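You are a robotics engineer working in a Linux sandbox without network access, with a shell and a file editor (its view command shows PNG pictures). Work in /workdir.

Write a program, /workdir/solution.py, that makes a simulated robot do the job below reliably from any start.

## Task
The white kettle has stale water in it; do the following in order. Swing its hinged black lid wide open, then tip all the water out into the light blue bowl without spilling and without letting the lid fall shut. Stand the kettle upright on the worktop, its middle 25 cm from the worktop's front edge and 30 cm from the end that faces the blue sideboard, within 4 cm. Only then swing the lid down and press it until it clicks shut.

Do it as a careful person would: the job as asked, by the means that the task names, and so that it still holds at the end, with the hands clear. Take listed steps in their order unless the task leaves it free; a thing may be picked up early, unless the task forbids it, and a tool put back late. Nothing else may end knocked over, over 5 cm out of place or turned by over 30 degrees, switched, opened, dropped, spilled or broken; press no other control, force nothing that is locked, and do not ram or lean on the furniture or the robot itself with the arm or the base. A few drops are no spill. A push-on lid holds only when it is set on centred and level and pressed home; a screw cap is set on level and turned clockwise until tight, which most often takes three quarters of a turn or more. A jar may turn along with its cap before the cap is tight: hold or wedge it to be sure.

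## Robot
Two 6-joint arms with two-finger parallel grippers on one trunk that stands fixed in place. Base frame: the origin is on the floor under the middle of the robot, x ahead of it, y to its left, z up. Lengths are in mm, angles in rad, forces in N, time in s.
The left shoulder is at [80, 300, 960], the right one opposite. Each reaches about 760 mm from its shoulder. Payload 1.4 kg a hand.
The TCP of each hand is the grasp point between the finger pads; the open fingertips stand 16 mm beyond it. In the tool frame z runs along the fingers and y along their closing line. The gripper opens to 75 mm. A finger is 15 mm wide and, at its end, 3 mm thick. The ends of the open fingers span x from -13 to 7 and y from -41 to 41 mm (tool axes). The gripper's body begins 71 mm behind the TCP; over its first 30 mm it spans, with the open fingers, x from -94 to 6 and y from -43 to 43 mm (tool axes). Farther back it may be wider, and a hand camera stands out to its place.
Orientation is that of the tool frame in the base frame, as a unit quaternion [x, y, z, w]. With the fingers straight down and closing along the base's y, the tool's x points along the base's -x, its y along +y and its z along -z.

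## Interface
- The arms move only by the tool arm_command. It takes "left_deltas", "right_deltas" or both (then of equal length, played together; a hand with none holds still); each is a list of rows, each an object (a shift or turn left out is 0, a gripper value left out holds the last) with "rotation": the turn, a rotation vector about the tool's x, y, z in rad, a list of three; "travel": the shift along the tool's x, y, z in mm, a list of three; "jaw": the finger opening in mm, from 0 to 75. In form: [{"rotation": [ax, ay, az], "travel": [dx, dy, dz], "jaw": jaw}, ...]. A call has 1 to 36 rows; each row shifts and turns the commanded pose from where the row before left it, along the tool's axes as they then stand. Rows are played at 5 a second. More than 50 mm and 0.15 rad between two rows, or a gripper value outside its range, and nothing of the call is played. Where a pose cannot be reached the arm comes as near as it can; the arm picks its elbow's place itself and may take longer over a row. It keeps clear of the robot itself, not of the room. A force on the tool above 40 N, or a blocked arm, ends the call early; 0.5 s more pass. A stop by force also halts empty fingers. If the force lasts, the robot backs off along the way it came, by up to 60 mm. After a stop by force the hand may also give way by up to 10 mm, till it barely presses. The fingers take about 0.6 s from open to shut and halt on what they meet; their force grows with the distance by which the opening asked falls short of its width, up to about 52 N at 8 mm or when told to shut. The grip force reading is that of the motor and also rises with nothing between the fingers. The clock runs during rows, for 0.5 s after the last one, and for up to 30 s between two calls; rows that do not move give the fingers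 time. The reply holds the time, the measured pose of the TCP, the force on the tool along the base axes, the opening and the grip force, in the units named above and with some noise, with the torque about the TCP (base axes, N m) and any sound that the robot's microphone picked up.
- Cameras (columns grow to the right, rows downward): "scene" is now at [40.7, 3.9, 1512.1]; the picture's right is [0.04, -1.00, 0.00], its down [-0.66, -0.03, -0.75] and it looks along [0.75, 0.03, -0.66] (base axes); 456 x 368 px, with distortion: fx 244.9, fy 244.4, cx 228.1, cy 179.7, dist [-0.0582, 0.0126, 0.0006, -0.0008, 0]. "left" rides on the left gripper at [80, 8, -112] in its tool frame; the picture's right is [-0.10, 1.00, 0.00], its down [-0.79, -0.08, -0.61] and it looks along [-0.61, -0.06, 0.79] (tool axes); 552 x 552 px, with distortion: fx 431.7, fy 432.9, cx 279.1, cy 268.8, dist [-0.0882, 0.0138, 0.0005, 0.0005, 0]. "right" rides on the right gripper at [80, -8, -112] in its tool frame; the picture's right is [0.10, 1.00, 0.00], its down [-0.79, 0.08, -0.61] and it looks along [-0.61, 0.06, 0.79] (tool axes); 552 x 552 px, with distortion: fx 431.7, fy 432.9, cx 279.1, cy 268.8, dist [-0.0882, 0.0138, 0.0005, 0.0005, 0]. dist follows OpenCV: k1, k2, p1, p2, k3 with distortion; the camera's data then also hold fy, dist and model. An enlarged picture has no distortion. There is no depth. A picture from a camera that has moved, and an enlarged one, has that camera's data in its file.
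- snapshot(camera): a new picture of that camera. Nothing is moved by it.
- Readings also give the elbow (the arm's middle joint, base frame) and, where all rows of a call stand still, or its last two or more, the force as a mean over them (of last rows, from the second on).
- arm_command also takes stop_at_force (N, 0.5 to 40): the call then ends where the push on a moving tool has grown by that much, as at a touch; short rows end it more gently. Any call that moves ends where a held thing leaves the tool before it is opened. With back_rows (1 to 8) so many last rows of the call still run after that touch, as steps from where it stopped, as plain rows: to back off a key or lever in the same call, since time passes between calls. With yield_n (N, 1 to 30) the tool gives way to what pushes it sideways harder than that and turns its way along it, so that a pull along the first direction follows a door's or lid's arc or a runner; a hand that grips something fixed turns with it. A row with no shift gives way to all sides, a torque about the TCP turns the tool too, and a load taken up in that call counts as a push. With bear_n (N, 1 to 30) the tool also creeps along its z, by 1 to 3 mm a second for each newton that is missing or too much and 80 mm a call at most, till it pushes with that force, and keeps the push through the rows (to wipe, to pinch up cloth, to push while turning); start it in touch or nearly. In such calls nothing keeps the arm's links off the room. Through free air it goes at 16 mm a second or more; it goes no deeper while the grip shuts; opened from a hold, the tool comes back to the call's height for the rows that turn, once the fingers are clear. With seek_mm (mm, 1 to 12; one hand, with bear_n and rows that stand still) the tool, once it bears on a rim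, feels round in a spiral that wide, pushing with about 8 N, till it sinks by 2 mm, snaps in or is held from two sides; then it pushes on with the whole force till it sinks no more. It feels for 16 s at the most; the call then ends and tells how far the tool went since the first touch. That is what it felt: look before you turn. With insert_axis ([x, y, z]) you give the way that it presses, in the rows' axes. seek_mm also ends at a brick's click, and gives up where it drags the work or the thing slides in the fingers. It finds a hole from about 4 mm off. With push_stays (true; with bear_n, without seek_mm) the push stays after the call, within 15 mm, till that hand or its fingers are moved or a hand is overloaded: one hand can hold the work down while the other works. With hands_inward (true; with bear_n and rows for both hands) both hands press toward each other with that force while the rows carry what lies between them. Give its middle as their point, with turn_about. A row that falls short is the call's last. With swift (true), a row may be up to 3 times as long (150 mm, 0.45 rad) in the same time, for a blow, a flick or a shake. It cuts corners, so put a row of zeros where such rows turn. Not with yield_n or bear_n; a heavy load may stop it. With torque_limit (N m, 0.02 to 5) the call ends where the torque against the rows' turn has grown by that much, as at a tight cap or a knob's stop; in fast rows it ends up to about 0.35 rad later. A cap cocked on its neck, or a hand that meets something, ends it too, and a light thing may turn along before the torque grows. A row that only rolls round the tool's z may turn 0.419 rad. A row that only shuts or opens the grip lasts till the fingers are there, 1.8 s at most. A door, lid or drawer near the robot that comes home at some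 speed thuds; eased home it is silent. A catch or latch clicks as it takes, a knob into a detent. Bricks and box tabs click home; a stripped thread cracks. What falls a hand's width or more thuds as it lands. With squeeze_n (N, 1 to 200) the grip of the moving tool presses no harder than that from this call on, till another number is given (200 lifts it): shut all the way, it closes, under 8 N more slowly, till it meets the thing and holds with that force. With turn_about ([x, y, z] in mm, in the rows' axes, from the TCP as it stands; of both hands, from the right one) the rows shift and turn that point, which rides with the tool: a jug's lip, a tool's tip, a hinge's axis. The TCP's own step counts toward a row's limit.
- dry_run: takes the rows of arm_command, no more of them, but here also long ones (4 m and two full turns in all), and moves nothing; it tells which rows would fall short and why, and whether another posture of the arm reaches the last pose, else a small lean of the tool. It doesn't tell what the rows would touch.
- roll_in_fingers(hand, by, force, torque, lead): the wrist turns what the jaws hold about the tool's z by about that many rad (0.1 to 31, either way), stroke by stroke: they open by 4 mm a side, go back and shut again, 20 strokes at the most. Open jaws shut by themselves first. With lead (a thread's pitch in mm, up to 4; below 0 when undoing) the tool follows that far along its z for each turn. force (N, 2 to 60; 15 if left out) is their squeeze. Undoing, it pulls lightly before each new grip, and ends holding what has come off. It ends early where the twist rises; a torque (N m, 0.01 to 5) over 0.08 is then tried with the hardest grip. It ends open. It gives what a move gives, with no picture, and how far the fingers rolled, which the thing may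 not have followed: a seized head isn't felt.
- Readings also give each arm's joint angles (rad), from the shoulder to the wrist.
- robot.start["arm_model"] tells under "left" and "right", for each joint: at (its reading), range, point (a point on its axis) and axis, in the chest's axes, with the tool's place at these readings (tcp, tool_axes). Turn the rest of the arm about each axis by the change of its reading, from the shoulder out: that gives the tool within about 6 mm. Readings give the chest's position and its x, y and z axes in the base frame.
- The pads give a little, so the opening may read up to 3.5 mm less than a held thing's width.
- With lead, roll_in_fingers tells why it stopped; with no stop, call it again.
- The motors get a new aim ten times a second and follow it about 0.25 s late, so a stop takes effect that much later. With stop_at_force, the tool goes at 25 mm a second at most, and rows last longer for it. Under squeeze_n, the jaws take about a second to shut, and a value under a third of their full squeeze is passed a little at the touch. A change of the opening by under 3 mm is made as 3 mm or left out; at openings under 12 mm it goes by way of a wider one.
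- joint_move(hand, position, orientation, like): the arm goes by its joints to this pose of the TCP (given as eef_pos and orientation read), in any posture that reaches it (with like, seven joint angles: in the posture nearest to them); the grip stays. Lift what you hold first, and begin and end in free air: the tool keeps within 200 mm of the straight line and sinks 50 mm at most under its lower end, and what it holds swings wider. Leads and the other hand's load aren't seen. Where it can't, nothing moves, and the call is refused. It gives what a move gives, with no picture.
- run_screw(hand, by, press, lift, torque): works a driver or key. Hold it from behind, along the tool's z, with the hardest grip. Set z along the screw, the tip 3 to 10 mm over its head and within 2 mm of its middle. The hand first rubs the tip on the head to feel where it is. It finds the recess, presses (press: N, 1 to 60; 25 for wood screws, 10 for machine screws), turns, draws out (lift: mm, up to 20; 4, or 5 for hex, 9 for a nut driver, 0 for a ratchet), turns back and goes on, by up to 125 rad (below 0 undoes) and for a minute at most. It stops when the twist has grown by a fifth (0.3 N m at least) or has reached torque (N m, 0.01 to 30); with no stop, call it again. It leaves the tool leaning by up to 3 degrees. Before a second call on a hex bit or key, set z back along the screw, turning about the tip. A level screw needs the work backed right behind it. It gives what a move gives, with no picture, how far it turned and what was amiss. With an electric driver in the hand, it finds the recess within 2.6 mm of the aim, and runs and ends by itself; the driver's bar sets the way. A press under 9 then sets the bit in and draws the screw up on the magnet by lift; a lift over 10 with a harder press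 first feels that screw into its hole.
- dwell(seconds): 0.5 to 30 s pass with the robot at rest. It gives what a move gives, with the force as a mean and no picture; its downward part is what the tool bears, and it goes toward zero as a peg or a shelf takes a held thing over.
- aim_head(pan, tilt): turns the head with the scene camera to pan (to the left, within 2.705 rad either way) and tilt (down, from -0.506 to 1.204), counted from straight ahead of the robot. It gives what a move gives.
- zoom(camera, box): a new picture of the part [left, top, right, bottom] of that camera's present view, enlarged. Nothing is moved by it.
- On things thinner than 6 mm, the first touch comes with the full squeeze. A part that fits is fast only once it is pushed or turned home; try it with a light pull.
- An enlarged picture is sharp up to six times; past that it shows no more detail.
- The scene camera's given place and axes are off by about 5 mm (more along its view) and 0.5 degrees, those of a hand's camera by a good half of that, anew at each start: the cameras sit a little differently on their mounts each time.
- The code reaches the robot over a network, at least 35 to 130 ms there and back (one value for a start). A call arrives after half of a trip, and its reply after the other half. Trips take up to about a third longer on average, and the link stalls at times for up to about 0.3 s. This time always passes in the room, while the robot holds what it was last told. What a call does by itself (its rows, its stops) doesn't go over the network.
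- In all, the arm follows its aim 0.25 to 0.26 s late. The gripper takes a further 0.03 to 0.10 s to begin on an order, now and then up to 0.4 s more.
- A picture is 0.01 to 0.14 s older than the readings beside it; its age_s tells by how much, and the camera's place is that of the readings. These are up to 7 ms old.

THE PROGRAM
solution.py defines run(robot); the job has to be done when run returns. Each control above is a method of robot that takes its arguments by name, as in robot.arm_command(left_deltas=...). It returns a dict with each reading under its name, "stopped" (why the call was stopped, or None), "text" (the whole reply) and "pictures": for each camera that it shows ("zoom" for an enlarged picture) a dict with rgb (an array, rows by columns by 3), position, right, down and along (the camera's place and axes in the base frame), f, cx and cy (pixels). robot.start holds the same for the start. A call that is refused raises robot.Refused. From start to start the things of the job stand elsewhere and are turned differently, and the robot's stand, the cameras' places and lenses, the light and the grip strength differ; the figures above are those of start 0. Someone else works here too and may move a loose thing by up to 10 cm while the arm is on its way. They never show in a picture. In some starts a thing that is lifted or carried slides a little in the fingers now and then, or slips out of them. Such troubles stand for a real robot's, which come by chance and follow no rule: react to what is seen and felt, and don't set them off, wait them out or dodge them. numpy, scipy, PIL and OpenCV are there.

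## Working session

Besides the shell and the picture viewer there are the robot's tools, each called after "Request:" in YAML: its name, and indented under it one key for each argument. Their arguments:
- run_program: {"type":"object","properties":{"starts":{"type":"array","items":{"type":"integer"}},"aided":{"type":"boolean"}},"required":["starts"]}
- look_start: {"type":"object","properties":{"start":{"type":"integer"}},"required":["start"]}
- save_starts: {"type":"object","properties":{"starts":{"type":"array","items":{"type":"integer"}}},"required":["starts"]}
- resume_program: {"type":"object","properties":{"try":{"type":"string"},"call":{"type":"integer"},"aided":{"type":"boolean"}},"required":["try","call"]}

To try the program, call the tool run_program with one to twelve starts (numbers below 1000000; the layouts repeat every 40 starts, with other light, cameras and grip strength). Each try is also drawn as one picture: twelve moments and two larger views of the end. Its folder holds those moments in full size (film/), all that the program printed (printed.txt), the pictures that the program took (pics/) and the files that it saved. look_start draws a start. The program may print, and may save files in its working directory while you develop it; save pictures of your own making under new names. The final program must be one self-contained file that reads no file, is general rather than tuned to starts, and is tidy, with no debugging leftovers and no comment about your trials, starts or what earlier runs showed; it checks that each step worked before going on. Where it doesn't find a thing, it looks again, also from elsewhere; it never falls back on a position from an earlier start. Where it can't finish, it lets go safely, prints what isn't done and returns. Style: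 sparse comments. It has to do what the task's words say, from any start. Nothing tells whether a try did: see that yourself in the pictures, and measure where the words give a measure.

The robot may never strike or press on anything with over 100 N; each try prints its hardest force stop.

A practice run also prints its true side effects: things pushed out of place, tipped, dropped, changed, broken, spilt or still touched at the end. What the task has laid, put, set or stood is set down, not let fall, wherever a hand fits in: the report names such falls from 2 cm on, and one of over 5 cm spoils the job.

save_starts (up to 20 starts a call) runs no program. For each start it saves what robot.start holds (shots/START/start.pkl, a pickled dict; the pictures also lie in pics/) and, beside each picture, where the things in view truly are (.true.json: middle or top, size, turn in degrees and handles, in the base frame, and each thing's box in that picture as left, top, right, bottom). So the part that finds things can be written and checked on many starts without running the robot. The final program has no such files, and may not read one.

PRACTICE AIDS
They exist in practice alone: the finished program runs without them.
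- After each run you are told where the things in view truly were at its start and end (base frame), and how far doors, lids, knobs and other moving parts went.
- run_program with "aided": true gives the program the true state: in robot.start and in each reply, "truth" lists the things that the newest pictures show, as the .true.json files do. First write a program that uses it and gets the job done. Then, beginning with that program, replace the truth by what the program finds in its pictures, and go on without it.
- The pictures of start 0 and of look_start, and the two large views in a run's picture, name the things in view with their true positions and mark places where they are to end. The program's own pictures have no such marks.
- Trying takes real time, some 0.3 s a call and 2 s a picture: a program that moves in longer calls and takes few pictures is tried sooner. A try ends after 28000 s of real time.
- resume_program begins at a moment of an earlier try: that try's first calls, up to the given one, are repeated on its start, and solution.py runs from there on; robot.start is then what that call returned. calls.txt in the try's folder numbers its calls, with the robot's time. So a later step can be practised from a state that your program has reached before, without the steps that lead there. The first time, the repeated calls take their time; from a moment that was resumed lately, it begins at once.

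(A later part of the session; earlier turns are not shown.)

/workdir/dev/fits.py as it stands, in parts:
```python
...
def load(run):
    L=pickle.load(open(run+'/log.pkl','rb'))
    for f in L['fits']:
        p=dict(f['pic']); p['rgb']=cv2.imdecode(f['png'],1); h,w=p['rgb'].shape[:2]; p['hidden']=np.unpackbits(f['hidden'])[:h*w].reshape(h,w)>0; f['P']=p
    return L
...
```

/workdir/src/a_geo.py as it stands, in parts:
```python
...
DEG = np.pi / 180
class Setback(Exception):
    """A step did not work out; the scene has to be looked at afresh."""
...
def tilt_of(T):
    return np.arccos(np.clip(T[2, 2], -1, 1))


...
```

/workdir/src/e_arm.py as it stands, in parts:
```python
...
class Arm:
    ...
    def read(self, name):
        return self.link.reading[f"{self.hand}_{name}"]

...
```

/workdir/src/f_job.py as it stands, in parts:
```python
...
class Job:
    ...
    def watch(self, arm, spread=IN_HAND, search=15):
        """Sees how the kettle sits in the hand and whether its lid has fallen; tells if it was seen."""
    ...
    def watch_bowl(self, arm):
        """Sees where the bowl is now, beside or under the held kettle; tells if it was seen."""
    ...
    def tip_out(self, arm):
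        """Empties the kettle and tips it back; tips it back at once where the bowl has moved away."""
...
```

```bash
cd /workdir; cat src/f_job.py src/z_dev.py; cat dev/slip.sh; cat mk.sh
```

```text
# ---------------------------------------------------------------- the job

VIEWS = ((-0.12, 0.72), (0.3, 0.78), (-0.5, 0.78), (0.1, 0.6))
NEAR_GOAL = 30.0
ON_WORKTOP = np.array([15, 15, 2, 0.005, 0.005, 0.2])
IN_HAND = np.array([7, 7, 7, 0.08, 0.08, 0.08])
BY_READING = np.array([20, 20, 20, 0.07, 0.07, 0.07])
GRIP = BAR + 25 * Z
SLIPS = [pose(R, GRIP - R @ GRIP) for R in [rot(axis, angle * DEG) for axis, angles in
                                          ((Z, (9, -9, 18, -18, 28, -28)), (Y, (-8, -16)), (X, (8, -8, 16, -16, 26, -26)))
                                          for angle in angles]] + [pose(p=-d * Z) for d in (15, 30)]


class Job:
    def __init__(self, robot):
        self.link = Link(robot)
        self.arms = {hand: Arm(self.link, hand) for hand in SIDE}
        self.scene = self.overview = self.view = self.corner = None
        self.emptied = self.latched = False
        self.misses = 0

    # -- looking

    def without_robot(self, pic):
        pic = dict(pic)
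        for arm in self.arms.values():
            centres, radii = arm_balls(arm.hand, arm.pose)
            hide(pic, centres, radii + 4)
        return pic

    def turn_head(self, view):
        if view != self.view:
            self.link("aim_head", pan=view[0], tilt=view[1])
        self.view = view
        self.overview = self.without_robot(self.link("snapshot", camera="scene")["pictures"]["scene"])

    def close_up(self, point, size):
        height, width = self.overview["rgb"].shape[:2]
        depth = (point - self.overview["position"]) @ self.overview["along"]
        half = np.minimum(self.overview["f"] * size / depth * np.array([1.24, 1]), [width / 2, height / 2])
        middle = np.clip(project(self.overview, point), half, [width, height] - half)
        box = np.r_[middle - half, middle + half].round().astype(int).tolist()
        return self.without_robot(self.link("zoom", camera="scene", box=box)["pictures"]["zoom"])

    def places(self):
        return move(self.corner, flat_grid(range(40, 420, 8), range(-950, -30, 8)) - TOP * Z)

    def find_kettle(self):
        """The standing kettle's pose and its lid's angle (the lid rests only shut or wide open), or None."""
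        for spot in kettle_spots(self.overview, self.places()):
            pic = self.close_up(spot + 140 * Z, 200)
            share, _, K = best_fit(fit_kettle(pic, K, lid, ON_WORKTOP, K[:3, 3]) for K, lid in guess_kettle(pic, spot)[:5])
            if share > 0.5:
                raised = fit_kettle(pic, K, OPEN, ON_WORKTOP, K[:3, 3]).lid_share > 0.25
                return standing(*K[:2, 3], yaw_of(K)), OPEN * raised
        return None

    def look(self):
        """Finds the worktop, the bowl and the kettle, if need be with the head turned elsewhere."""
        bowl = kettle = None
        for view in VIEWS:
            self.turn_head(view)
            if self.corner is None:
                corner, score = find_worktop(self.overview)
                if score < 0.3:
                    continue
                self.corner = corner
            if bowl is None:
                place, score = find_bowl(self.overview, self.places())
                bowl = place if score > 0.3 else None
            kettle = kettle or self.find_kettle()
            if bowl is not None and kettle:
                self.scene = Scene(self.corner, bowl, *kettle)
                if view != VIEWS[0]:
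                    self.turn_head(VIEWS[0])
                return
        raise Setback("the worktop, the bowl or the upright kettle is not to be seen")

    def watch(self, arm, spread=IN_HAND, search=15):
        """Sees how the kettle sits in the hand and whether its lid has fallen; tells if it was seen."""
        K, lid, tcp = arm.kettle, self.scene.lid, arm.pose[:3, 3]
        pic = self.close_up(move(K, 130 * Z + 20 * X), 220)
        fit = fit_kettle(pic, K, lid, spread, tcp, search)
        if lid and fit.lid_share < 0.25:
            fallen = fit_kettle(pic, K, 0, spread, tcp, search)
            if fallen.share > max(fit.share + 0.1, 0.5):
                fit, self.scene.lid = fallen, 0
        if fit.share < 0.55 and spread is IN_HAND:
            fit = best_fit([fit] + [fit_kettle(pic, K @ slip, self.scene.lid, IN_HAND, tcp, search) for slip in SLIPS])
        if fit.share > 0.4:
            arm.hold(fit.kettle)
        return fit.share > 0.4

    def watch_bowl(self, arm):
        """Sees where the bowl is now, beside or under the held kettle; tells if it was seen."""
        pic = self.close_up(self.scene.bowl + 40 * Z, 240)
        hide(pic, move(arm.kettle, KETTLE_BALLS[:, :3]), KETTLE_BALLS[:, 3] + 14)
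        place, score = find_bowl(pic, flat_grid(*(np.arange(-160, 161, 8) + c for c in self.scene.bowl[:2])))
        if score > 0.25:
            self.scene.bowl = place
        return score > 0.25

    def sight(self, arm, K, doubt):
        """The standing kettle's pose as the arm reads it, by the hand's camera and a guess."""
        pic = dict(self.link("snapshot", camera=arm.hand)["pictures"][arm.hand])
        hide_fingers(pic, arm.pose, arm.read("gripper_width"))
        knob = move(K, KNOB)
        ray = unit(knob - pic["position"])
        fit = best_fit(fit_kettle(pic, shifted(K, ray * doubt * off), self.scene.lid, BY_READING * doubt, knob, int(51 * doubt))
                       for off in (0, -14, 14))
        if fit.share < 0.45:
            raise Setback("the kettle is no longer where it was seen")
        return fit.kettle

    # -- taking and leaving

    def travel(self, arm, T, jaw=None):
        for stage in self.scene.plan_travel(arm.hand, arm.aim, T) if self.scene else [T]:
            arm.glide(by_joints(arm.hand, arm.aim, stage), pace=1.6, jaw=jaw, trim=np.zeros(6))

    def take(self, arm, grasp, squeeze=200, above=0.0):
        """Closes in by the hand's camera and grips; gives the kettle's pose for this arm's readings."""
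        far, near = STAND_OFFS
        seen = self.scene.kettle
        self.travel(arm, backed(seen @ grasp, far), jaw=75)
        K = self.sight(arm, seen, 1)
        arm.way_in = far - near
        arm.go(backed(K @ grasp, near) @ pose(p=-above / 2 * X))
        K = self.sight(arm, K, 0.45)
        if gap(K, seen)[1] > 12 * DEG:
            raise Setback("the kettle has been turned")
        # A wrist that is askew of its reading sees the way to go askew as well.
        axes, target, tcp = blend(K, seen, 0.7)[:3, :3], K @ grasp, arm.pose[:3, 3]
        target[:3, 3] = tcp + axes @ K[:3, :3].T @ (target[:3, 3] - tcp)
        arm.way_in = far
        arm.go(target @ pose(p=(-above, 0, -45)), jaw=JAW, pace=0.7)
        arm.go(target, pace=0.4, trim=arm.corrected(0.9)[1])
        if gap(arm.pose, arm.aim)[0] > 14:
            raise Setback("the fingers met something on their way in")
        arm.jaws(0, squeeze_n=squeeze)
        if not arm.holds():
            raise Setback("the fingers missed their hold")
        return pose(axes, target[:3, 3] - axes @ grasp[:3, 3])

    def take_knob(self, arm, grasp, squeeze):
        """Comes down to the knob at a slant, so low as to brush the lid; after a miss at another height."""
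        lower = (4, 8, 0, 11)[self.misses % 4] - 3 * bool(self.scene.lid)
        self.misses += 1
        return self.take(arm, swing(self.scene.lid) @ grasp @ pose(p=lower * X), squeeze, above=6 + max(lower, 0))

    def withdraw(self, arm):
        """Stands down what the hand carries, lets go and parks the arm out of the view."""
        if gap(arm.aim, arm.park)[0] < 1:
            return
        if arm.grasp is not None and arm.holds():
            self.stand_down(arm, self.scene.plan_set_down(arm.hand, arm.grasp))
        if arm.read("gripper_width") < JAW - 8:
            arm.let_go()
        way_out, arm.way_in = arm.way_in, 0
        if way_out:
            arm.go(backed(arm.aim, way_out))
        elif arm.aim[2, 2] < -0.9:
            arm.go(pose(pointing(0, 70 * DEG), arm_foot(arm.hand) + (190, -30 * SIDE[arm.hand], 90)), pace=2)
        self.travel(arm, arm.park)
        arm.step()

    def take_up(self, arm, grasp):
        self.take(arm, grasp)
        arm.hold(self.scene.kettle)
        if not self.watch(arm, ON_WORKTOP, 30):
            arm.let_go()
            raise Setback("the kettle is not to be seen in the hand")
        K = self.scene.kettle = standing(*arm.kettle[:2, 3], yaw_of(arm.kettle))
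        arm.bear(straight(arm.aim, shifted(arm.aim, LOW / 2 * Z)), load=0.95 if self.emptied else 1.1)
        self.bring(arm, shifted(K, LOW * Z), pace=0.25)
        self.watch(arm)

    def bring(self, arm, K, pace=1.0, point=np.zeros(3)):
        """Moves the held kettle straight to a pose."""
        arm.carry(straight(arm.aimed_kettle, K, point), pace)

    def ferry(self, arm, K):
        """Moves the held kettle a long way, and sees on the way how it sits in the hand."""
        way = straight(arm.aimed_kettle, K)
        legs = int(length_of(way) / 12) + 1
        for leg in range(legs):
            if leg:
                self.watch(arm)
            self.bring(arm, way((leg + 1) / legs))

    def stand_down(self, arm, K):
        """Brings the held kettle over a stand, above the bowl if it is high, and lowers it onto it."""
        if arm.kettle[2, 3] > TOP + 2.5 * LOW:
            self.ferry(arm, self.scene.over(arm.hand, K, arm.grasp))
        for height in (LOW + 5, LOW / 2):
            self.watch(arm)
            self.bring(arm, shifted(K, height * Z), pace=0.6)
        self.watch(arm)
        arm.bear(straight(arm.aim, shifted(K, -2 * Z) @ arm.grasp), pace=0.5, load=0.0)
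        self.scene.kettle = K
        arm.let_go()

    # -- the steps

    def twist(self, hand, grasp, route):
        """One stroke that turns and slides the kettle on the worktop, held by its knob."""
        arm = self.arms[hand]
        top, held = move(self.take_knob(arm, grasp, 200), KNOB[2] * Z), arm.aim
        steps = np.c_[route[:, :3, 3] - route[0, :3, 3], np.unwrap([yaw_of(T) for T in route]) - yaw_of(route[0])]

        def stroke(u):
            *shift, turn = (np.interp(u, np.linspace(0, 1, len(steps)), column) for column in steps.T)
            return pose(rot(Z, turn), top + shift - rot(Z, turn) @ top) @ held

        arm.glide(stroke, pace=0.8)
        self.scene.kettle, self.misses = route[-1], 0
        arm.let_go()

    def carry(self, *stands):
        hand, grasp, K = self.scene.plan_carry(*stands)
        self.latched = False
        self.take_up(self.arms[hand], grasp)
        self.stand_down(self.arms[hand], K)

    def make_ready(self):
        """Turns or moves the kettle till its lid and its handle are in easy reach."""
        stroke = not self.scene.lid and self.scene.plan_twist()
        if stroke:
            self.twist(*stroke)
        else:
            self.carry(*self.scene.handier_stands())

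    def swing_lid(self, *angles):
        """Takes the lid by its knob and swings it to one angle after the other; gives the arm, still holding."""
        hand, grasp, _ = LID_GRASPS[np.argmax(self.scene.lid_marks(self.scene.kettle))]
        arm, angles = self.arms[hand], (self.scene.lid, *angles)
        K = self.take_knob(arm, grasp, 25)
        held = np.linalg.inv(K @ swing(angles[0])) @ arm.aim
        for start, end in zip(angles, angles[1:]):
            arm.clicked = False
            arm.glide(lambda u: K @ swing(start + (end - start) * u) @ held, pace=0.8)
            if not arm.holds():
                raise Setback("the knob has slipped from the fingers")
            self.scene.lid = np.clip(end, 0, OPEN)
        self.misses = 0
        return arm

    def open_lid(self):
        self.swing_lid(OPEN + 7 * DEG).let_go()

    def shut_lid(self):
        arm = self.swing_lid(2 * DEG) if self.scene.lid else self.swing_lid(25 * DEG, 2 * DEG)
        arm.load_at = np.zeros(3)
        for press in (0.3, 0.5):
            arm.go(arm.aim, load=-press)
            if arm.clicked:
                break
        self.latched = arm.clicked
        arm.let_go()
        if not self.latched:
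            raise Setback("the lid did not click")

    def tip(self, arm, bowl, stance, to, pace):
        """Tips the held kettle from one stance to the next, and early on takes off what it is out of its pose."""
        first = pouring(bowl, stance)
        onto = straight(arm.aimed_kettle, first, LIP)
        arm.carry(lambda u: onto(min(3 * u, 1)) @ np.linalg.inv(first) @ pouring(bowl, stance + (to - stance) * u), pace)
        return to

    def tip_out(self, arm):
        """Empties the kettle and tips it back; tips it back at once where the bowl has moved away."""
        scene, bowl, stages = self.scene, self.scene.bowl, range(len(TILTS))
        stance, _ = scene.plan_stance(bowl, arm.grasp, np.array([wrap(yaw_of(arm.kettle) + np.pi), 0, 40, 0]), stages)
        self.ferry(arm, pouring(bowl, stance))
        try:
            for i in stages[1:]:
                dry = TILTS[i] < 65 * DEG
                if not self.watch(arm) and dry:
                    raise Setback("the kettle is not to be seen in the hand")
                if not scene.lid:
                    raise Setback("the lid has fallen shut")
                if TILTS[i] < 90 * DEG and not self.watch_bowl(arm) and dry:
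                    raise Setback("the bowl is not to be seen")
                if np.linalg.norm(scene.bowl - bowl) > 20:
                    return
                to, mark = scene.plan_stance(bowl, arm.grasp, stance, stages[i:])
                if mark < -0.1:
                    raise Setback("the arm cannot tip the kettle further with this hold")
                stance = self.tip(arm, bowl, stance, to, 0.7 if dry else 0.4)
            time.sleep(4)
            self.watch(arm)
            self.emptied = tilt_of(arm.kettle) > 102 * DEG
        finally:
            back = [i for i in (7, 4, 2, 0) if TILTS[i] < stance[3]]
            while back and arm.holds():
                stance = self.tip(arm, bowl, stance, scene.plan_stance(bowl, arm.grasp, stance, back)[0], 0.8)
                self.watch(arm)
                back.pop(0)

    def pour(self):
        arm, scene = self.arms["right"], self.scene
        self.take_up(arm, POUR_GRASP)
        self.bring(arm, scene.over("right", scene.kettle, arm.grasp))
        for _ in range(3):
            if not (self.watch(arm) and self.watch_bowl(arm)):
                raise Setback("the kettle in the hand or the bowl is not to be seen")
            self.tip_out(arm)
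            if self.emptied:
                break
        self.stand_down(arm, scene.plan_set_down("right", arm.grasp))

    def next_step(self):
        """The step that is due by what was last seen, or None when all is done."""
        scene = self.scene
        if not self.emptied:
            if scene.ready_mark(scene.kettle) < 0.35:
                return self.make_ready
            return self.pour if scene.lid else self.open_lid
        if self.latched and not scene.lid and scene.off_goal(scene.kettle) < NEAR_GOAL + 5:
            return None
        if scene.off_goal(scene.kettle) > NEAR_GOAL or scene.lid_marks(scene.kettle).max() < 0:
            return lambda: self.carry(*scene.goal_stands())
        return self.shut_lid


def run(robot):
    job, setbacks = Job(robot), 0
    for _ in range(24):
        try:
            for arm in job.arms.values():
                job.withdraw(arm)
            if setbacks > 7:
                break
            job.look()
            step = job.next_step()
            if step is None:
                print("Done: the kettle is empty, stands on its place, and its lid has clicked shut.")
                return
            step()
        except Setback as setback:
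            setbacks += 1
            print(f"Setback: {setback}.")
    print("Not done:", "standing the kettle on its place and shutting the lid." if job.emptied else
          "emptying the kettle, standing it on its place and shutting the lid.")


# ---------------------------------------------------------------- development logging
import pickle, traceback
np.set_printoptions(precision=2, suppress=True, linewidth=200)
DEV = dict(truth={}, fits=[], job=None, moves=[])
def _trueK():
    tr = DEV['truth']
    if 'kettle' not in tr or 'kettle lid' not in tr: return None
    k = tr['kettle']; l = tr['kettle lid']
    if k['tilt'] == 0 and k['centre'][2] < 1010:
        R = rot(Z, np.radians(k['yaw'])); c = (np.array(k['centre']) - 28 * R[:, 0] + np.array(l['pivot']) - 58 * R[:, 0]) / 2; c[2] = 910
        return pose(R, c)
    A = np.array([[28, 0, 98.], [58, 0, 199], [58, 100, 199], [121.7, 0, 113]]); B = np.array([k['centre'], l['pivot'], np.array(l['pivot']) + 100 * unit(np.array(l['axis'])), k['handles'][0]], float)
    R = Rotation.align_vectors(B - B.mean(0), A - A.mean(0))[0].as_matrix()
    return pose(R, B.mean(0) - R @ A.mean(0))
def _k(K): return f"({K[0,3]:.0f},{K[1,3]:.0f},{K[2,3]-TOP:.0f} y{yaw_of(K)/DEG:.0f} t{tilt_of(K)/DEG:.0f})"
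def _e(A, B, p): return f"{(move(A,p)-move(B,p)).round().astype(int)}{np.degrees(Rotation.from_matrix(A[:3,:3]@B[:3,:3].T).as_rotvec()).round().astype(int)}"
_call = Link.__call__
def _link(self, control, **a):
    r = _call(self, control, **a); DEV['n'] = DEV.get('n', 0) + 1
    for t in r.get('truth', []): DEV['truth'][t['name']] = t
    if control in ('arm_command', 'joint_move'):
        h = a.get('hand') or ('left' if 'left_deltas' in a else 'right'); arm = DEV['job'].arms[h]
        extra = [l for l in r['text'].split('\n') if not l.startswith(('left_', 'right_', 'chest', 'head', 'clock', 'left joints', 'right joints', 'stops so'))]
        cmd = arm.bent() if control == 'joint_move' else arm.command; lag = gap(arm.pose, cmd)[0]
        DEV['moves'].append(dict(h=h, aim=arm.aim, cmd=cmd, pose=arm.pose, load=arm.load, load_at=arm.load_at, F=r[h + '_force'], stop=r['stopped']))
        if control == 'joint_move' and 'true' not in extra and DEV['truth'] and arm.grasp is not None:
            K = _trueK(); G = np.linalg.inv(K) @ arm.pose; z = G[:3, 2]; g = -K[2, :3]
            extra.append(f"| z{K[2,3]-TOP:.0f} t{tilt_of(K)/DEG:.0f} ln{np.degrees(np.arctan2(g[1],-g[0])):.0f} lid{DEV['truth']['kettle lid']['now']} b{np.degrees(np.arctan2(z[1],z[0]))%360-90:.0f} p{-np.degrees(np.arcsin(z[2])):.0f}")
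        print(f"   #{DEV['n']} t{r['clock']:.0f} {h[0]} {len(a.get(h + '_deltas', []))}r p{arm.pose[:3,3].round().astype(int)} e{_e(arm.pose, arm.aim, np.zeros(3))} ld{arm.load:.2f} lag{lag:.0f} F{np.round(r[h+'_force']).astype(int)} w{r[h+'_gripper_width']} g{r[h+'_grip_force']:.0f}", *[x[:200] for x in extra])
    return r
Link.__call__ = _link
_fit = fit_kettle
def fit_kettle(pic, K0, lid0, spread, about, search=0):
    F = _fit(pic, K0, lid0, spread, about, search); K, lid, share = F.kettle, lid0, F.share
    rec = dict(K0=K0, lid0=lid0, spread=spread, about=about, search=search, K=K, lid=lid, share=share, lid_share=F.lid_share)
    if not DEV['fits'] or DEV['fits'][-1]['src'] is not pic['rgb']:
        small = {k: v for k, v in pic.items() if k not in ('rgb', 'hidden')}
        DEV['fits'].append(dict(src=pic['rgb'], pic=small, png=cv2.imencode('.jpg', pic['rgb'], [1, 96])[1], hidden=np.packbits(pic['hidden']), true=_trueK(), truth=dict(DEV['truth']), n=DEV['n'], tries=[]))
    DEV['fits'][-1]['tries'].append(rec)
    return F
for _name in ('find_worktop', 'find_bowl'):
    def _w(*a, _f=globals()[_name], _name=_name):
        r = _f(*a); p = r[0] if r[0].ndim == 1 else r[0][:3, 3]
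        print(f"  {_name} {p[:2].round()} score {r[1]:.2f}", DEV['truth'].get('bowl', {}).get('centre', '') if _name == 'find_bowl' else round(yaw_of(r[0]) / DEG, 1)); return r
    globals()[_name] = _w
def _after(name, self, a):
    T = _trueK(); lid = DEV['truth'].get('kettle lid', {}).get('now')
    shares = sorted((round(float(t['share']), 2) for t in DEV['fits'][-1]['tries']), reverse=True)[:3] if DEV['fits'] else ''
    if name == 'look':
        s = self.scene; print(f"LOOK K{_k(s.kettle)} lid {s.lid/DEG:.0f} shares {shares} goal {s.goal[:2].round()} off {s.off_goal(s.kettle):.0f} ready {s.ready_mark(s.kettle):.2f}", f"| true {_k(T)} lid {lid}" if T is not None else '')
    if name == 'sight':
        print(f"  sight shares {shares} moved {_e(DEV['r'], a[1], KNOB)}")
    if name == 'watch':
        arm = a[0]; t = DEV['fits'][-1]['tries']; K = arm.kettle
        print(f"  watch K{_k(K)} lip-bowl {(move(K,LIP)-self.scene.bowl).round()} shares {shares} ls {t[0]['lid_share']:.2f} moved {_e(K, t[0]['K0'], LIP)}", f"| true {_k(T)} err {_e(K, T, LIP)} lid {lid}" if T is not None else '')
for _name in ('look', 'watch', 'sight', 'twist', 'carry', 'open_lid', 'shut_lid', 'pour', 'stand_down', 'take_up'):
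    def _w(self, *a, _f=getattr(Job, _name), _name=_name, **k):
        if _name not in ('look', 'watch', 'sight'): print(_name.upper(), *[_k(x) for x in a if isinstance(x, np.ndarray) and x.shape == (4, 4) and _name == 'stand_down'], (a[0] + _k(a[2][-1])) if _name == 'twist' else '')
        r = DEV['r'] = _f(self, *a, **k); _after(_name, self, a); return r
    setattr(Job, _name, _w)
_plan_stance = Scene.plan_stance
def _pp(self, *a):
    r = _plan_stance(self, *a); print('  stance', (r[0] / [DEG, DEG, 1, DEG]).round(), 'mark %.2f' % r[1]); return r
Scene.plan_stance = _pp
_init = Job.__init__
def _i(self, robot):
    _init(self, robot); DEV['job'] = self
Job.__init__ = _i
_run = run
def run(robot):
    try: _run(robot)
    except Exception: traceback.print_exc()
    for f in DEV['fits']: f.pop('src')
    pickle.dump(dict(fits=DEV['fits'], moves=DEV['moves']), open('log.pkl', 'wb'))
#!/bin/sh
grep '| z' runs/$1/printed.txt | awk "NR%${2:-8}==0" | sed 's/.*\(#[0-9]*\).* e\(\[[^]]*\]\).* \(ld[^ ]*\).* w\([0-9.]*\).*| \(.*\)/\1 \2 \3 w\4 \5/' | paste - -
#!/bin/sh
# mk.sh dev | final
cd /workdir
if [ "$1" = final ]; then cat src/[a-y]_*.py > solution.py; else cat src/[a-z]_*.py > solution.py; fi
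python3 -c "import ast;ast.parse(open('solution.py').read())" && wc -l solution.py
```

```bash
cd /workdir; for s in 3 0 1 10; do echo == $s; grep -E 'Setback|Done|Not done|LOOK|^[A-Z_]+ ' runs/030_start$s/printed.txt | cut -c1-170; done; dev/slip.sh 030_start3 12; ls runs/030_start3
```

```text
== 3
LOOK K(632,127,0 y47 t0) lid 0 shares [0.63, 0.51, 0.49] goal [723. 199.] off 116 ready -7.05 | true (642,130,0 y47 t0) lid -0.0
TWIST left(617,127,0 y-42 t0)
LOOK K(611,141,0 y-38 t0) lid 0 shares [0.66, 0.53, 0.48] goal [723. 199.] off 126 ready -1.34 | true (621,140,0 y-38 t0) lid -0.0
TWIST left(581,141,0 y-120 t0)
LOOK K(578,154,0 y-119 t0) lid 0 shares [0.77, 0.77, 0.59] goal [723. 199.] off 174 ready 1.00 | true (583,151,0 y-119 t0) lid -0.0
OPEN_LID 
LOOK K(586,151,0 y-120 t0) lid 82 shares [0.72, 0.72, 0.7] goal [723. 199.] off 168 ready 1.55 | true (591,150,0 y-119 t0) lid 82.0
POUR 
TAKE_UP 
STAND_DOWN (663,159,0 y-110 t0) 
LOOK K(659,156,0 y-112 t0) lid 82 shares [0.75, 0.75, 0.75] goal [723. 199.] off 101 ready 0.54 | true (666,154,0 y-110 t0) lid 81.8
CARRY 
TAKE_UP 
STAND_DOWN (728,212,0 y-110 t0) 
LOOK K(735,211,0 y-111 t0) lid 82 shares [0.73, 0.73, 0.73] goal [723. 199.] off 17 ready -1.14 | true (744,210,0 y-110 t0) lid 81.8
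SHUT_LID 
LOOK K(736,213,0 y-112 t0) lid 0 shares [0.76, 0.75, 0.6] goal [723. 199.] off 19 ready -1.14 | true (744,211,0 y-111 t0) lid -0.0
Done: the kettle is empty, stands on its place, and its lid has clicked shut.
== 0
LOOK K(587,296,0 y6 t0) lid 0 shares [0.6, 0.59, 0.54] goal [683. 169.] off 159 ready -1.34 | true (585,284,0 y7 t0) lid -0.0
TWIST left(539,247,0 y-88 t0)
LOOK K(561,254,0 y-83 t0) lid 0 shares [0.75, 0.75, 0.57] goal [683. 169.] off 149 ready 0.62 | true (556,241,0 y-84 t0) lid -0.0
OPEN_LID 
LOOK K(563,257,0 y-87 t0) lid 82 shares [0.73, 0.72, 0.63] goal [683. 169.] off 149 ready 0.59 | true (558,244,0 y-87 t0) lid 81.8
POUR 
TAKE_UP 
STAND_DOWN (543,169,0 y-120 t0) 
LOOK K(553,170,0 y-120 t0) lid 82 shares [0.79, 0.76, 0.76] goal [683. 169.] off 146 ready 1.29 | true (546,159,0 y-120 t0) lid 81.8
CARRY 
TAKE_UP 
STAND_DOWN (690,181,0 y-120 t0) 
LOOK K(692,181,0 y-119 t0) lid 82 shares [0.73, 0.71, 0.68] goal [683. 169.] off 15 ready -1.14 | true (682,167,0 y-120 t0) lid 81.8
SHUT_LID 
LOOK K(690,179,0 y-116 t0) lid 0 shares [0.78, 0.61, 0.61] goal [683. 169.] off 16 ready -1.14 | true (681,166,0 y-117 t0) lid -0.0
Done: the kettle is empty, stands on its place, and its lid has clicked shut.
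== 1
LOOK K(586,278,0 y-88 t0) lid 0 shares [0.81, 0.6, 0.6] goal [675. 161.] off 147 ready -1.14 | true (589,268,0 y-88 t0) lid -0.0
TWIST left(526,248,0 y-110 t0)
LOOK K(533,246,0 y-110 t0) lid 0 shares [0.82, 0.81, 0.59] goal [675. 161.] off 165 ready 0.95 | true (535,236,0 y-110 t0) lid -0.0
OPEN_LID 
LOOK K(539,245,0 y-113 t0) lid 82 shares [0.69, 0.68, 0.67] goal [675. 161.] off 160 ready 0.83 | true (540,236,0 y-112 t0) lid 82.0
POUR 
TAKE_UP 
STAND_DOWN (535,181,0 y-120 t0) 
LOOK K(536,179,0 y-122 t0) lid 82 shares [0.72, 0.72, 0.71] goal [675. 161.] off 154 ready 1.36 | true (538,171,0 y-121 t0) lid 81.8
CARRY 
TAKE_UP 
STAND_DOWN (682,173,0 y-120 t0) 
LOOK K(683,170,0 y-122 t0) lid 82 shares [0.74, 0.72, 0.69] goal [675. 161.] off 17 ready -1.14 | true (685,161,0 y-121 t0) lid 81.8
SHUT_LID 
LOOK K(680,172,0 y-121 t0) lid 0 shares [0.8, 0.59, 0.58] goal [675. 161.] off 16 ready -1.14 | true (683,162,0 y-121 t0) lid -0.0
Done: the kettle is empty, stands on its place, and its lid has clicked shut.
== 10
LOOK K(722,112,0 y-174 t0) lid 0 shares [0.79, 0.67, 0.66] goal [731. 154.] off 58 ready -5.45 | true (716,110,0 y-174 t0) lid -0.0
CARRY 
TAKE_UP 
STAND_DOWN (692,82,0 y-120 t0) 
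LOOK K(688,80,0 y-121 t0) lid 0 shares [0.82, 0.61, 0.6] goal [731. 154.] off 114 ready 0.87 | true (684,76,0 y-121 t0) lid -0.0
OPEN_LID 
LOOK K(689,78,0 y-121 t0) lid 82 shares [0.74, 0.74, 0.73] goal [731. 154.] off 115 ready 0.87 | true (685,75,0 y-119 t0) lid 82.0
POUR 
TAKE_UP 
Setback: the kettle in the hand or the bowl is not to be seen.
STAND_DOWN (591,154,0 y-120 t0) 
LOOK K(594,152,0 y-122 t0) lid 82 shares [0.74, 0.74, 0.74] goal [731. 154.] off 154 ready 1.44 | true (590,150,0 y-121 t0) lid 81.8
POUR 
TAKE_UP 
STAND_DOWN (591,154,0 y-120 t0) 
LOOK K(592,153,0 y-122 t0) lid 82 shares [0.74, 0.74, 0.74] goal [731. 154.] off 156 ready 1.49 | true (589,150,0 y-121 t0) lid 81.8
CARRY 
TAKE_UP 
STAND_DOWN (730,167,0 y-110 t0) 
LOOK K(735,169,0 y-111 t0) lid 82 shares [0.73, 0.72, 0.72] goal [731. 154.] off 15 ready -1.14 | true (732,164,0 y-110 t0) lid 82.0
SHUT_LID 
LOOK K(737,169,0 y-111 t0) lid 0 shares [0.82, 0.8, 0.61] goal [731. 154.] off 16 ready -1.14 | true (733,164,0 y-111 t0) lid -0.0
Done: the kettle is empty, stands on its place, and its lid has clicked shut.
#79 [3 3 6] ld1.10 w19.9 z15 t3 ln61 lid81.8 b22 p10	#94 [ 2 -1  4] ld1.14 w19.9 z134 t3 ln35 lid81.8 b22 p10
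#107 [-1  1 -6] ld1.09 w19.9 z133 t15 ln12 lid81.6 b21 p9	#121 [0 0 0] ld1.11 w19.9 z134 t29 ln-1 lid81.4 b19 p9
#137 [1 0 3] ld1.10 w19.9 z113 t50 ln-11 lid81.0 b18 p10	#151 [0 0 4] ld1.10 w19.9 z134 t64 ln-23 lid80.9 b15 p9
#165 [  4   2 -10] ld1.09 w19.7 z136 t75 ln-26 lid80.9 b11 p7	#179 [-3  0  2] ld1.14 w19.7 z173 t84 ln-30 lid80.9 b9 p7
#192 [-3 -1  8] ld1.01 w19.7 z202 t94 ln-26 lid80.9 b3 p7	#205 [-1  0  3] ld0.90 w19.7 z220 t100 ln-27 lid81.0 b2 p8
#218 [ 0  1 -2] ld0.95 w19.7 z228 t105 ln-27 lid81.0 b2 p7	#231 [ 5  0 -8] ld0.96 w19.7 z214 t103 ln-28 lid81.0 b1 p7
#244 [-2  0  0] ld0.92 w19.7 z172 t83 ln-30 lid81.0 b2 p6	#257 [ 0  0 -2] ld0.91 w19.7 z125 t61 ln-18 lid80.9 b3 p4
#270 [ 4 -1 -8] ld0.87 w19.7 z110 t39 ln-1 lid81.0 b3 p2	#283 [-1 -2  1] ld0.95 w19.7 z146 t18 ln3 lid81.4 b5 p1
#296 [-4 -2  2] ld0.96 w19.7 z147 t9 ln-3 lid81.6 b6 p2	#310 [-1  1  1] ld0.92 w19.7 z122 t2 ln-20 lid81.8 b7 p3
#323 [1 1 4] ld0.95 w19.7 z26 t1 ln-94 lid81.8 b7 p3	#351 [0 0 0] ld0.21 w20.4 z0 t0 ln-0 lid81.9 b3 p15
#363 [ 2  0 -4] ld1.04 w20.6 z20 t1 ln57 lid81.8 b4 p14	#378 [0 0 6] ld0.97 w20.6 z16 t3 ln38 lid81.8 b4 p14
calls.txt
film
film.png
log.pkl
pics
printed.txt
solution.py
```

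```bash
cd /workdir; grep -v '^   #' runs/030_start10/printed.txt | sed -n 1,50p | cut -c1-220; cat dev/fits.py
```

```text
  find_worktop [481. 454.] score 0.72 0.0
  find_bowl [ 589. -250.] score 0.60 [585.0, -252.0, 951.0]
LOOK K(722,112,0 y-174 t0) lid 0 shares [0.79, 0.67, 0.66] goal [731. 154.] off 58 ready -5.45 | true (716,110,0 y-174 t0) lid -0.0
CARRY 
TAKE_UP 
  sight shares [0.83, 0.83, 0.82] moved [  3  -6 -11][-2  1 -1]
  sight shares [0.8, 0.8, 0.78] moved [ 2  2 -1][0 0 0]
  watch K(717,111,-1 y-172 t0) lip-bowl [209. 372. 195.] shares [0.79] ls 0.84 moved [-4  1 -1][0 0 1] | true (715,110,0 y-172 t0) err [ 3  1 -1][0 0 0] lid -0.0
  watch K(718,112,14 y-172 t2) lip-bowl [217. 371. 207.] shares [0.8] ls 0.80 moved [  5  -1 -12][0 1 0] | true (711,109,16 y-172 t3) err [ 6  1 -1][0 0 0] lid -0.0
STAND_DOWN (692,82,0 y-120 t0) 
  watch K(721,112,12 y-172 t2) lip-bowl [220. 372. 205.] shares [0.84] ls 0.81 moved [ 3  0 -2][0 0 0] | true (710,110,16 y-172 t3) err [ 8  2 -2][ 0 -1  0] lid -0.0
  watch K(694,81,36 y-120 t1) lip-bowl [143. 406. 231.] shares [0.73] ls 0.69 moved [-1  3  0][-1 -1  0] | true (687,74,38 y-121 t2) err [ 5  5 -1][1 0 1] lid -0.0
  watch K(692,79,20 y-120 t1) lip-bowl [143. 403. 215.] shares [0.68] ls 0.64 moved [ 1  0 -1][-1  0  0] | true (686,74,23 y-121 t1) err [ 5  5 -2][0 0 0] lid -0.0
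  find_bowl [ 589. -250.] score 0.60 [585.0, -252.0, 951.0]
LOOK K(688,80,0 y-121 t0) lid 0 shares [0.82, 0.61, 0.6] goal [731. 154.] off 114 ready 0.87 | true (684,76,0 y-121 t0) lid -0.0
OPEN_LID 
  sight shares [0.82, 0.82, 0.82] moved [  9  -9 -16][ 1  2 -2]
  sight shares [0.77, 0.77, 0.75] moved [0 0 4][0 0 0]
  find_bowl [ 589. -250.] score 0.61 [585.0, -252.0, 951.0]
LOOK K(689,78,0 y-121 t0) lid 82 shares [0.74, 0.74, 0.73] goal [731. 154.] off 115 ready 0.87 | true (685,75,0 y-119 t0) lid 82.0
POUR 
TAKE_UP 
  sight shares [0.69, 0.67, 0.67] moved [  4 -14   1][ 4 -1 -1]
  sight shares [0.78, 0.77, 0.76] moved [ 3 -2  1][ 0  0 -1]
  watch K(688,74,-0 y-119 t0) lip-bowl [137. 395. 196.] shares [0.62] ls 0.63 moved [-4 -2  0][0 0 2] | true (686,73,0 y-118 t0) err [3 1 0][ 0  0 -1] lid 81.9
  watch K(686,77,21 y-117 t1) lip-bowl [132. 401. 217.] shares [0.71] ls 0.67 moved [-7  4 -4][-1 -1  1] | true (686,72,16 y-118 t2) err [-7  3  8][ 1 -2  1] lid 81.8
  watch K(639,44,131 y-119 t0) lip-bowl [ 90. 366. 326.] shares [0.76] ls 0.70 moved [ 3  0 -1][0 0 0] | true (637,40,129 y-119 t2) err [-4  2  4][ 1 -2  0] lid 81.8
  find_bowl [ 567. -272.] score 0.05 [585.0, -252.0, 951.0]
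Setback: the kettle in the hand or the bowl is not to be seen.
STAND_DOWN (591,154,0 y-120 t0) 
  watch K(548,132,149 y-119 t1) lip-bowl [ -3. 448. 347.] shares [0.69] ls 0.68 moved [-2  2 -1][0 0 1] | true (545,128,146 y-120 t1) err [-4  2  5][ 1 -2  1] lid 81.8
  watch K(591,155,36 y-120 t0) lip-bowl [ 43. 474. 232.] shares [0.67] ls 0.63 moved [ 1  0 -1][0 0 0] | true (587,150,34 y-121 t2) err [-3  2  5][ 1 -2  1] lid 81.8
  watch K(592,154,15 y-120 t0) lip-bowl [ 44. 474. 210.] shares [0.7] ls 0.66 moved [2 0 0][0 0 0] | true (588,148,12 y-121 t2) err [-1  2  5][ 1 -1  1] lid 81.8
  find_bowl [ 589. -250.] score 0.61 [585.0, -252.0, 951.0]
LOOK K(594,152,0 y-122 t0) lid 82 shares [0.74, 0.74, 0.74] goal [731. 154.] off 154 ready 1.44 | true (590,150,0 y-121 t0) lid 81.8
POUR 
TAKE_UP 
  sight shares [0.71, 0.71, 0.7] moved [  3 -13   6][ 4 -1  0]
  sight shares [0.76, 0.73, 0.72] moved [ 3  0 -2][0 0 0]
  watch K(591,149,-1 y-120 t0) lip-bowl [ 42. 469. 196.] shares [0.76] ls 0.78 moved [-6 -2  0][0 0 2] | true (590,148,0 y-120 t0) err [1 1 0][0 0 0] lid 81.9
  watch K(591,151,19 y-118 t1) lip-bowl [ 37. 474. 214.] shares [0.66] ls 0.62 moved [-8  4  0][ 0 -2  2] | true (590,147,13 y-119 t2) err [-7  2  8][ 1 -2  1] lid 81.8
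  watch K(552,128,140 y-120 t1) lip-bowl [  2. 447. 337.] shares [0.72] ls 0.70 moved [ 1  2 -1][0 0 0] | true (551,124,136 y-121 t2) err [-7  2  6][ 1 -2  1] lid 81.8
  find_bowl [ 586. -250.] score 0.72 [585.0, -252.0, 951.0]
  stance [65.  0.  4. 20.] mark 2.11
  watch K(545,-41,139 y-120 t7) lip-bowl [ 11. 301. 324.] shares [0.76] ls 0.70 moved [6 0 0][ 0  1 -1] | true (540,-46,140 y-119 t9) err [1 2 2][ 1 -1  0] lid 81.7
  watch K(536,-215,142 y-118 t14) lip-bowl [  8. 146. 313.] shares [0.75] ls 0.66 moved [ 5 -5  1][ 0  0 -1] | true (531,-220,143 y-118 t15) err [1 3 1][ 1 -1  0] lid 81.6
  watch K(521,-379,151 y-116 t20) lip-bowl [ -7.   2. 307.] shares [0.68] ls 0.61 moved [-2 -2  2][ 0 -1  0] | true (517,-386,152 y-115 t21) err [0 7 0][ 0 -2  0] lid 81.5
  find_bowl [ 587. -250.] score 0.89 [585.0, -252.0, 951.0]
  stance [70.  0.  4. 34.] mark 1.98
  watch K(519,-415,118 y-111 t34) lip-bowl [ -5.  -0. 235.] shares [0.68] ls 0.55 moved [1 0 1][ 0  0 -1] | true (515,-424,119 y-109 t35) err [0 8 2][ 0 -2  0] lid 81.3
exec(open('/workdir/dev/lib.py').read())
def load(run):
    L=pickle.load(open(run+'/log.pkl','rb'))
    for f in L['fits']:
        p=dict(f['pic']); p['rgb']=cv2.imdecode(f['png'],1); h,w=p['rgb'].shape[:2]; p['hidden']=np.unpackbits(f['hidden'])[:h*w].reshape(h,w)>0; f['P']=p
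    return L
if __name__=='__main__':
    ims=[]
    for a in sys.argv[3:]:
        run,idx=a.split(':'); L=load(glob.glob('/workdir/runs/'+run+'*')[0])
        for i in idx.split(','):
            f=L['fits'][int(i)]; t=max(f['tries'],key=lambda t:t['share'])
            im=canvas(f['P'],2,f"{run} {i} n{f['n']} {t['share']:.2f} lid{t['lid']/DEG:.0f}"); draw(im,f['P'],t['K'],t['lid']); ims.append(im)
            print(run,i,f['n'],[(round(t['share'],2),round(t['lid0']/DEG),round(t['lid']/DEG),round(yaw_of(t['K'])/DEG)) for t in f['tries']],f['truth'].get('kettle lid',{}).get('now'))
    sheet(ims,int(sys.argv[1]),int(sys.argv[2]))
```

```bash
cd /workdir; ls runs/030_start10/pics | sed -n 1,80p | tr '\n' ' '; grep -n -B3 -A2 'score 0.05' runs/030_start10/printed.txt | cut -c1-200; grep -E 'zoom|snapshot' runs/030_start10/calls.txt | sed -n 1,40p | cut -c1-140
```

```text
000_left.json 000_left.png 000_right.json 000_right.png 000_scene.json 000_scene.png 010_scene.json 010_scene.png 011_zoom.json 011_zoom.png 014_left.json 014_left.png 016_left.json 016_left.png 021_zoom.json 021_zoom.png 038_zoom.json 038_zoom.png 039_zoom.json 039_zoom.png 075_zoom.json 075_zoom.png 079_zoom.json 079_zoom.png 101_scene.json 101_scene.png 102_zoom.json 102_zoom.png 105_left.json 105_left.png 107_left.json 107_left.png 122_scene.json 122_scene.png 123_zoom.json 123_zoom.png 126_right.json 126_right.png 128_right.json 128_right.png 133_zoom.json 133_zoom.png 150_zoom.json 150_zoom.png 160_zoom.json 160_zoom.png 161_zoom.json 161_zoom.png 171_zoom.json 171_zoom.png 185_zoom.json 185_zoom.png 189_zoom.json 189_zoom.png 209_scene.json 209_scene.png 210_zoom.json 210_zoom.png 212_right.json 212_right.png 215_right.json 215_right.png 219_zoom.json 219_zoom.png 236_zoom.json 236_zoom.png 245_zoom.json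 245_zoom.png 246_zoom.json 246_zoom.png 259_zoom.json 259_zoom.png 272_zoom.json 272_zoom.png 283_zoom.json 283_zoom.png 284_zoom.json 284_zoom.png 294_zoom.json 294_zoom.png 140-   #134 t164 r 0r p[ 612  -67 1112] e[ 0 -1 -5][-1  1  0] ld1.10 lag147 F[  1   0 -15] w19.7 g61 | z110 t3 ln33 lid81.8 b19 p14
141-   #135 t165 r 0r p[ 606  -71 1128] e[ 0  0 -3][0 0 0] ld1.11 lag144 F[ -7  -6 -17] w19.7 g60 | z128 t3 ln29 lid81.8 b19 p15
142-  watch K(639,44,131 y-119 t0) lip-bowl [ 90. 366. 326.] shares [0.76] ls 0.70 moved [ 3  0 -1][0 0 0] | true (637,40,129 y-119 t2) err [-4  2  4][ 1 -2  0] lid 81.8
143:  find_bowl [ 567. -272.] score 0.05 [585.0, -252.0, 951.0]
144-Setback: the kettle in the hand or the bowl is not to be seen.
145-STAND_DOWN (591,154,0 y-120 t0) 
8 13.8 s snapshot
9 14.6 s zoom
11 25.6 s snapshot
13 29.1 s snapshot
17 34.3 s zoom
32 45.6 s zoom
33 46.0 s zoom
64 69.5 s zoom
68 72.2 s zoom
86 93.3 s snapshot
87 93.6 s zoom
89 100.3 s snapshot
91 103.3 s snapshot
102 128.9 s snapshot
103 129.1 s zoom
105 137.4 s snapshot
107 141.2 s snapshot
111 146.4 s zoom
127 158.4 s zoom
136 164.9 s zoom
137 165.3 s zoom
146 172.0 s zoom
159 181.4 s zoom
163 184.1 s zoom
181 205.9 s snapshot
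182 206.1 s zoom
184 215.2 s snapshot
186 218.6 s snapshot
190 223.8 s zoom
206 235.6 s zoom
215 242.2 s zoom
216 242.5 s zoom
228 251.4 s zoom
240 260.3 s zoom
251 268.4 s zoom
252 268.7 s zoom
261 275.0 s zoom
262 275.3 s zoom
270 280.8 s zoom
271 281.1 s zoom
```

View /workdir/runs/030_start10/pics/161_zoom.png

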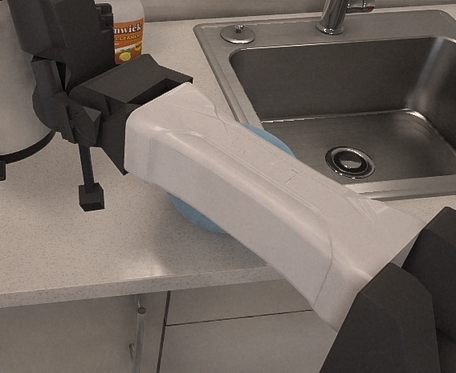

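```bash
cd /workdir; python3 - <<'E'
p='src/f_job.py'; s=open(p).read()
old='''            if not (self.watch(arm) and self.watch_bowl(arm)):
                raise Setback("the kettle in the hand or the bowl is not to be seen")
            self.tip_out(arm)'''
new='''            self.watch(arm)
            self.tip_out(arm)'''
assert old in s
open(p,'w').write(s.replace(old,new))
E
cat /tmp/s1.py; cat dev/mkexp.py; for s in 0 1 3 10; do grep -n 'watch' runs/030_start$s/printed.txt | grep -E 't(9[0-9]|10[0-9])\)' | cut -c1-200; done
```

```text
exec(open('/workdir/dev/fits.py').read().split("if __name__")[0])
ims=[]
for a in sys.argv[1:]:
    run,idx=a.split(':'); L=load(glob.glob('/workdir/runs/'+run+'*')[0])
    for i in idx.split(','):
        f=L['fits'][int(i)]; t=max(f['tries'],key=lambda t:t['share']); K=t['K']; P=f['P']
        im=canvas(P,4,''); rim=move(K,revolved(np.array([[61.5,196.]]),73)[0]); low=rim[np.argmin(rim[:,2])]; lip=move(K,LIP)
        for p,c in ((lip,(0,0,255)),(low,(0,255,0))):
            dots(im,P,np.array([p-d*Z for d in range(0,100,20)]),c)
        u,v=(project(P,lip-30*Z)*4).astype(int); im=np.pad(im,((400,400),(400,400),(0,0)))[v+400-330:v+400+330,u+400-330:u+400+330].copy()
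        g=-K[2,:3]
        cv2.putText(im,f"{run} {i} t{tilt_of(K)/DEG:.0f} ln{np.degrees(np.arctan2(g[1],-g[0])):.0f}",(5,25),0,.8,(0,0,255),2); ims.append(im)
sheet(ims,3,520)
"""mkexp.py RUN CALL EXPFILE : solution.py = src + state of the arms at that call + experiment"""
import sys,re,pickle,glob,numpy as np
run,call,exp=sys.argv[1],int(sys.argv[2]),sys.argv[3]
L=pickle.load(open(run+'/log.pkl','rb'))
nums=[int(m) for m in re.findall(r'^   #(\d+) ',open(run+'/printed.txt').read(),re.M)]
st={}
for n,m in zip(nums,L['moves']):
    if n<=call: st[m['h']]={k:np.array(m[k]).tolist() for k in ('aim','cmd','load','load_at')}
src=''.join(open(f).read() for f in sorted(glob.glob('/workdir/src/[a-z]_*.py')))
src+=f'''
STATE={st!r}
def resumed(robot):
    job=Job(robot); DEV['n']={call}
    for t in robot.start.get('truth',[]): DEV['truth'][t['name']]=t
    for h,s in STATE.items():
        a=job.arms[h]; a.aim,a.command,a.load,a.load_at=np.array(s['aim']),np.array(s['cmd']),s['load'],np.array(s['load_at'])
        a.trim=inverse(h,a.command)[0]-inverse(h,a.aim)[0]+a.load*sag(h,a.aim,a.load_at)
    job.turn_head(VIEWS[0]) if False else None
    job.view=VIEWS[0]; job.turn_head(VIEWS[0])
    return job
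def lidinfo(arm=None):
    K=_trueK(); g=-K[2,:3]; a=82*DEG; out=f"TRUE tilt {{tilt_of(K)/DEG:.0f}} lean {{np.degrees(np.arctan2(g[1],-g[0])):.0f}} tau {{-g[0]*np.sin(a)-g[2]*np.cos(a):.3f}} lid {{DEV['truth']['kettle lid']['now']}}"
    if arm: z=(np.linalg.inv(K)@arm.pose)[:3,2]; out+=f" beta {{np.degrees(np.arctan2(z[1],z[0]))%360-90:.1f}} pitch {{-np.degrees(np.arcsin(z[2])):.1f}}"
    print(out); return DEV['truth']['kettle lid']['now']
'''+open(exp).read().replace('def run(','def _run(')
open('/workdir/solution.py','w').write(src)
201:  watch K(644,-387,203 y-165 t96) lip-bowl [ 49.  -6. 114.] shares [0.82] ls 0.84 moved [ 0 -1  1][0 0 0] | true (644,-399,201 y-169 t98) err [-6 13  7][1 1 1] lid 81.0
211:  watch K(654,-366,220 y-173 t103) lip-bowl [ 44.  -3. 105.] shares [0.75] ls 0.76 moved [ 3 -1  1][-1 -1  0] | true (653,-377,215 y-176 t104) err [-2 12  7][1 0 1] lid 81.0
219:  watch K(660,-349,232 y-176 t108) lip-bowl [ 40.   0. 103.] shares [0.76] ls 0.67 moved [ 1 -1  1][0 0 0] | true (658,-358,227 y-178 t108) err [-1 10  6][0 0 1] lid 81.0
227:  watch K(659,-373,199 y-158 t95) lip-bowl [ 44.   4. 112.] shares [0.76] ls 0.76 moved [-3  3 -1][0 0 0] | true (659,-384,194 y-161 t96) err [-3 11  8][1 0 1] lid 81.0
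197:  watch K(656,-275,205 y-155 t96) lip-bowl [ 43.   8. 116.] shares [0.8] ls 0.78 moved [-1  0  1][0 0 0] | true (656,-286,213 y-158 t97) err [-4 11 -4][1 1 1] lid 81.0
207:  watch K(663,-255,216 y-163 t102) lip-bowl [ 39.   9. 104.] shares [0.78] ls 0.74 moved [0 2 0][0 0 0] | true (662,-265,224 y-166 t104) err [-4 11 -4][1 1 1] lid 81.0
218:  watch K(664,-235,229 y-162 t108) lip-bowl [ 36.  16. 103.] shares [0.74] ls 0.65 moved [-6  1 -2][0 1 0] | true (665,-244,237 y-163 t109) err [-4 10 -5][1 1 1] lid 81.1
227:  watch K(656,-279,180 y-153 t94) lip-bowl [39.  4. 94.] shares [0.79] ls 0.76 moved [-2 -4 -1][0 1 0] | true (658,-290,187 y-156 t96) err [-7 11 -2][1 1 1] lid 81.0
207:  watch K(734,-336,192 y167 t94) lip-bowl [ 21. -10. 107.] shares [0.84] ls 0.76 moved [-16   7 -10][1 4 0] | true (731,-338,205 y164 t95) err [ 2  4 -9][ 1 -2  1] lid 80.9
224:  watch K(794,-326,208 y169 t100) lip-bowl [ 29.  -4. 101.] shares [0.78] ls 0.68 moved [-5  6 -2][2 2 0] | true (794,-328,221 y167 t101) err [-1  4 -9][1 0 1] lid 81.0
241:  watch K(838,-304,229 y176 t107) lip-bowl [ 34.   2. 104.] shares [0.71] ls 0.78 moved [-5  1  0][2 1 0] | true (839,-306,241 y175 t107) err [-3  3 -9][1 1 0] lid 81.1
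253:  watch K(765,-346,192 y172 t97) lip-bowl [ 25. -19.  99.] shares [0.76] ls 0.68 moved [ 4 -9 -4][-2  0 -1] | true (763,-349,205 y170 t98) err [-1  5 -9][1 0 1] lid 81.0
347:  watch K(616,-457,198 y-180 t95) lip-bowl [ 38. -13. 110.] shares [0.71] ls 0.79 moved [ 0 -1 -1][0 0 0] | true (611,-460,205 y178 t96) err [ 4  5 -3][ 1 -1  1] lid 81.0
357:  watch K(632,-441,216 y172 t102) lip-bowl [ 35. -11. 103.] shares [0.68] ls 0.77 moved [-1  0  0][0 0 0] | true (627,-444,222 y170 t103) err [ 4  4 -5][1 0 1] lid 81.0
366:  watch K(647,-423,233 y168 t108) lip-bowl [ 37.  -6. 103.] shares [0.68] ls 0.76 moved [-2  3  0][0 0 0] | true (643,-426,240 y166 t109) err [ 3  4 -5][1 0 1] lid 81.0
375:  watch K(621,-455,186 y-178 t95) lip-bowl [ 39. -11. 100.] shares [0.69] ls 0.74 moved [0 0 0][0 0 0] | true (616,-458,192 y-179 t95) err [ 6  4 -3][ 1 -1  0] lid 81.0
```

```bash
cd /workdir; python3 - <<'E'
exec(open('/workdir/dev/fits.py').read().split("if __name__")[0])
for r in ('030_start0','030_start3','030_start10'):
    L=load('/workdir/runs/'+r)
    print(r,[(i,round(tilt_of(max(f['tries'],key=lambda t:t['share'])['K'])/DEG)) for i,f in enumerate(L['fits']) if tilt_of(max(f['tries'],key=lambda t:t['share'])['K'])>1.4])
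E
```

```text
030_start0 [(20, 87), (21, 96), (22, 103), (23, 108), (24, 95)]
030_start3 [(22, 86), (23, 94), (24, 100), (25, 107), (26, 97)]
030_start10 [(34, 88), (35, 95), (36, 102), (37, 108), (38, 95)]
```

```bash
cd /workdir; python3 /tmp/s1.py 030_start0:21,22,23 030_start3:23,24,25 030_start10:35,36,37
```

```text
(no output)
```

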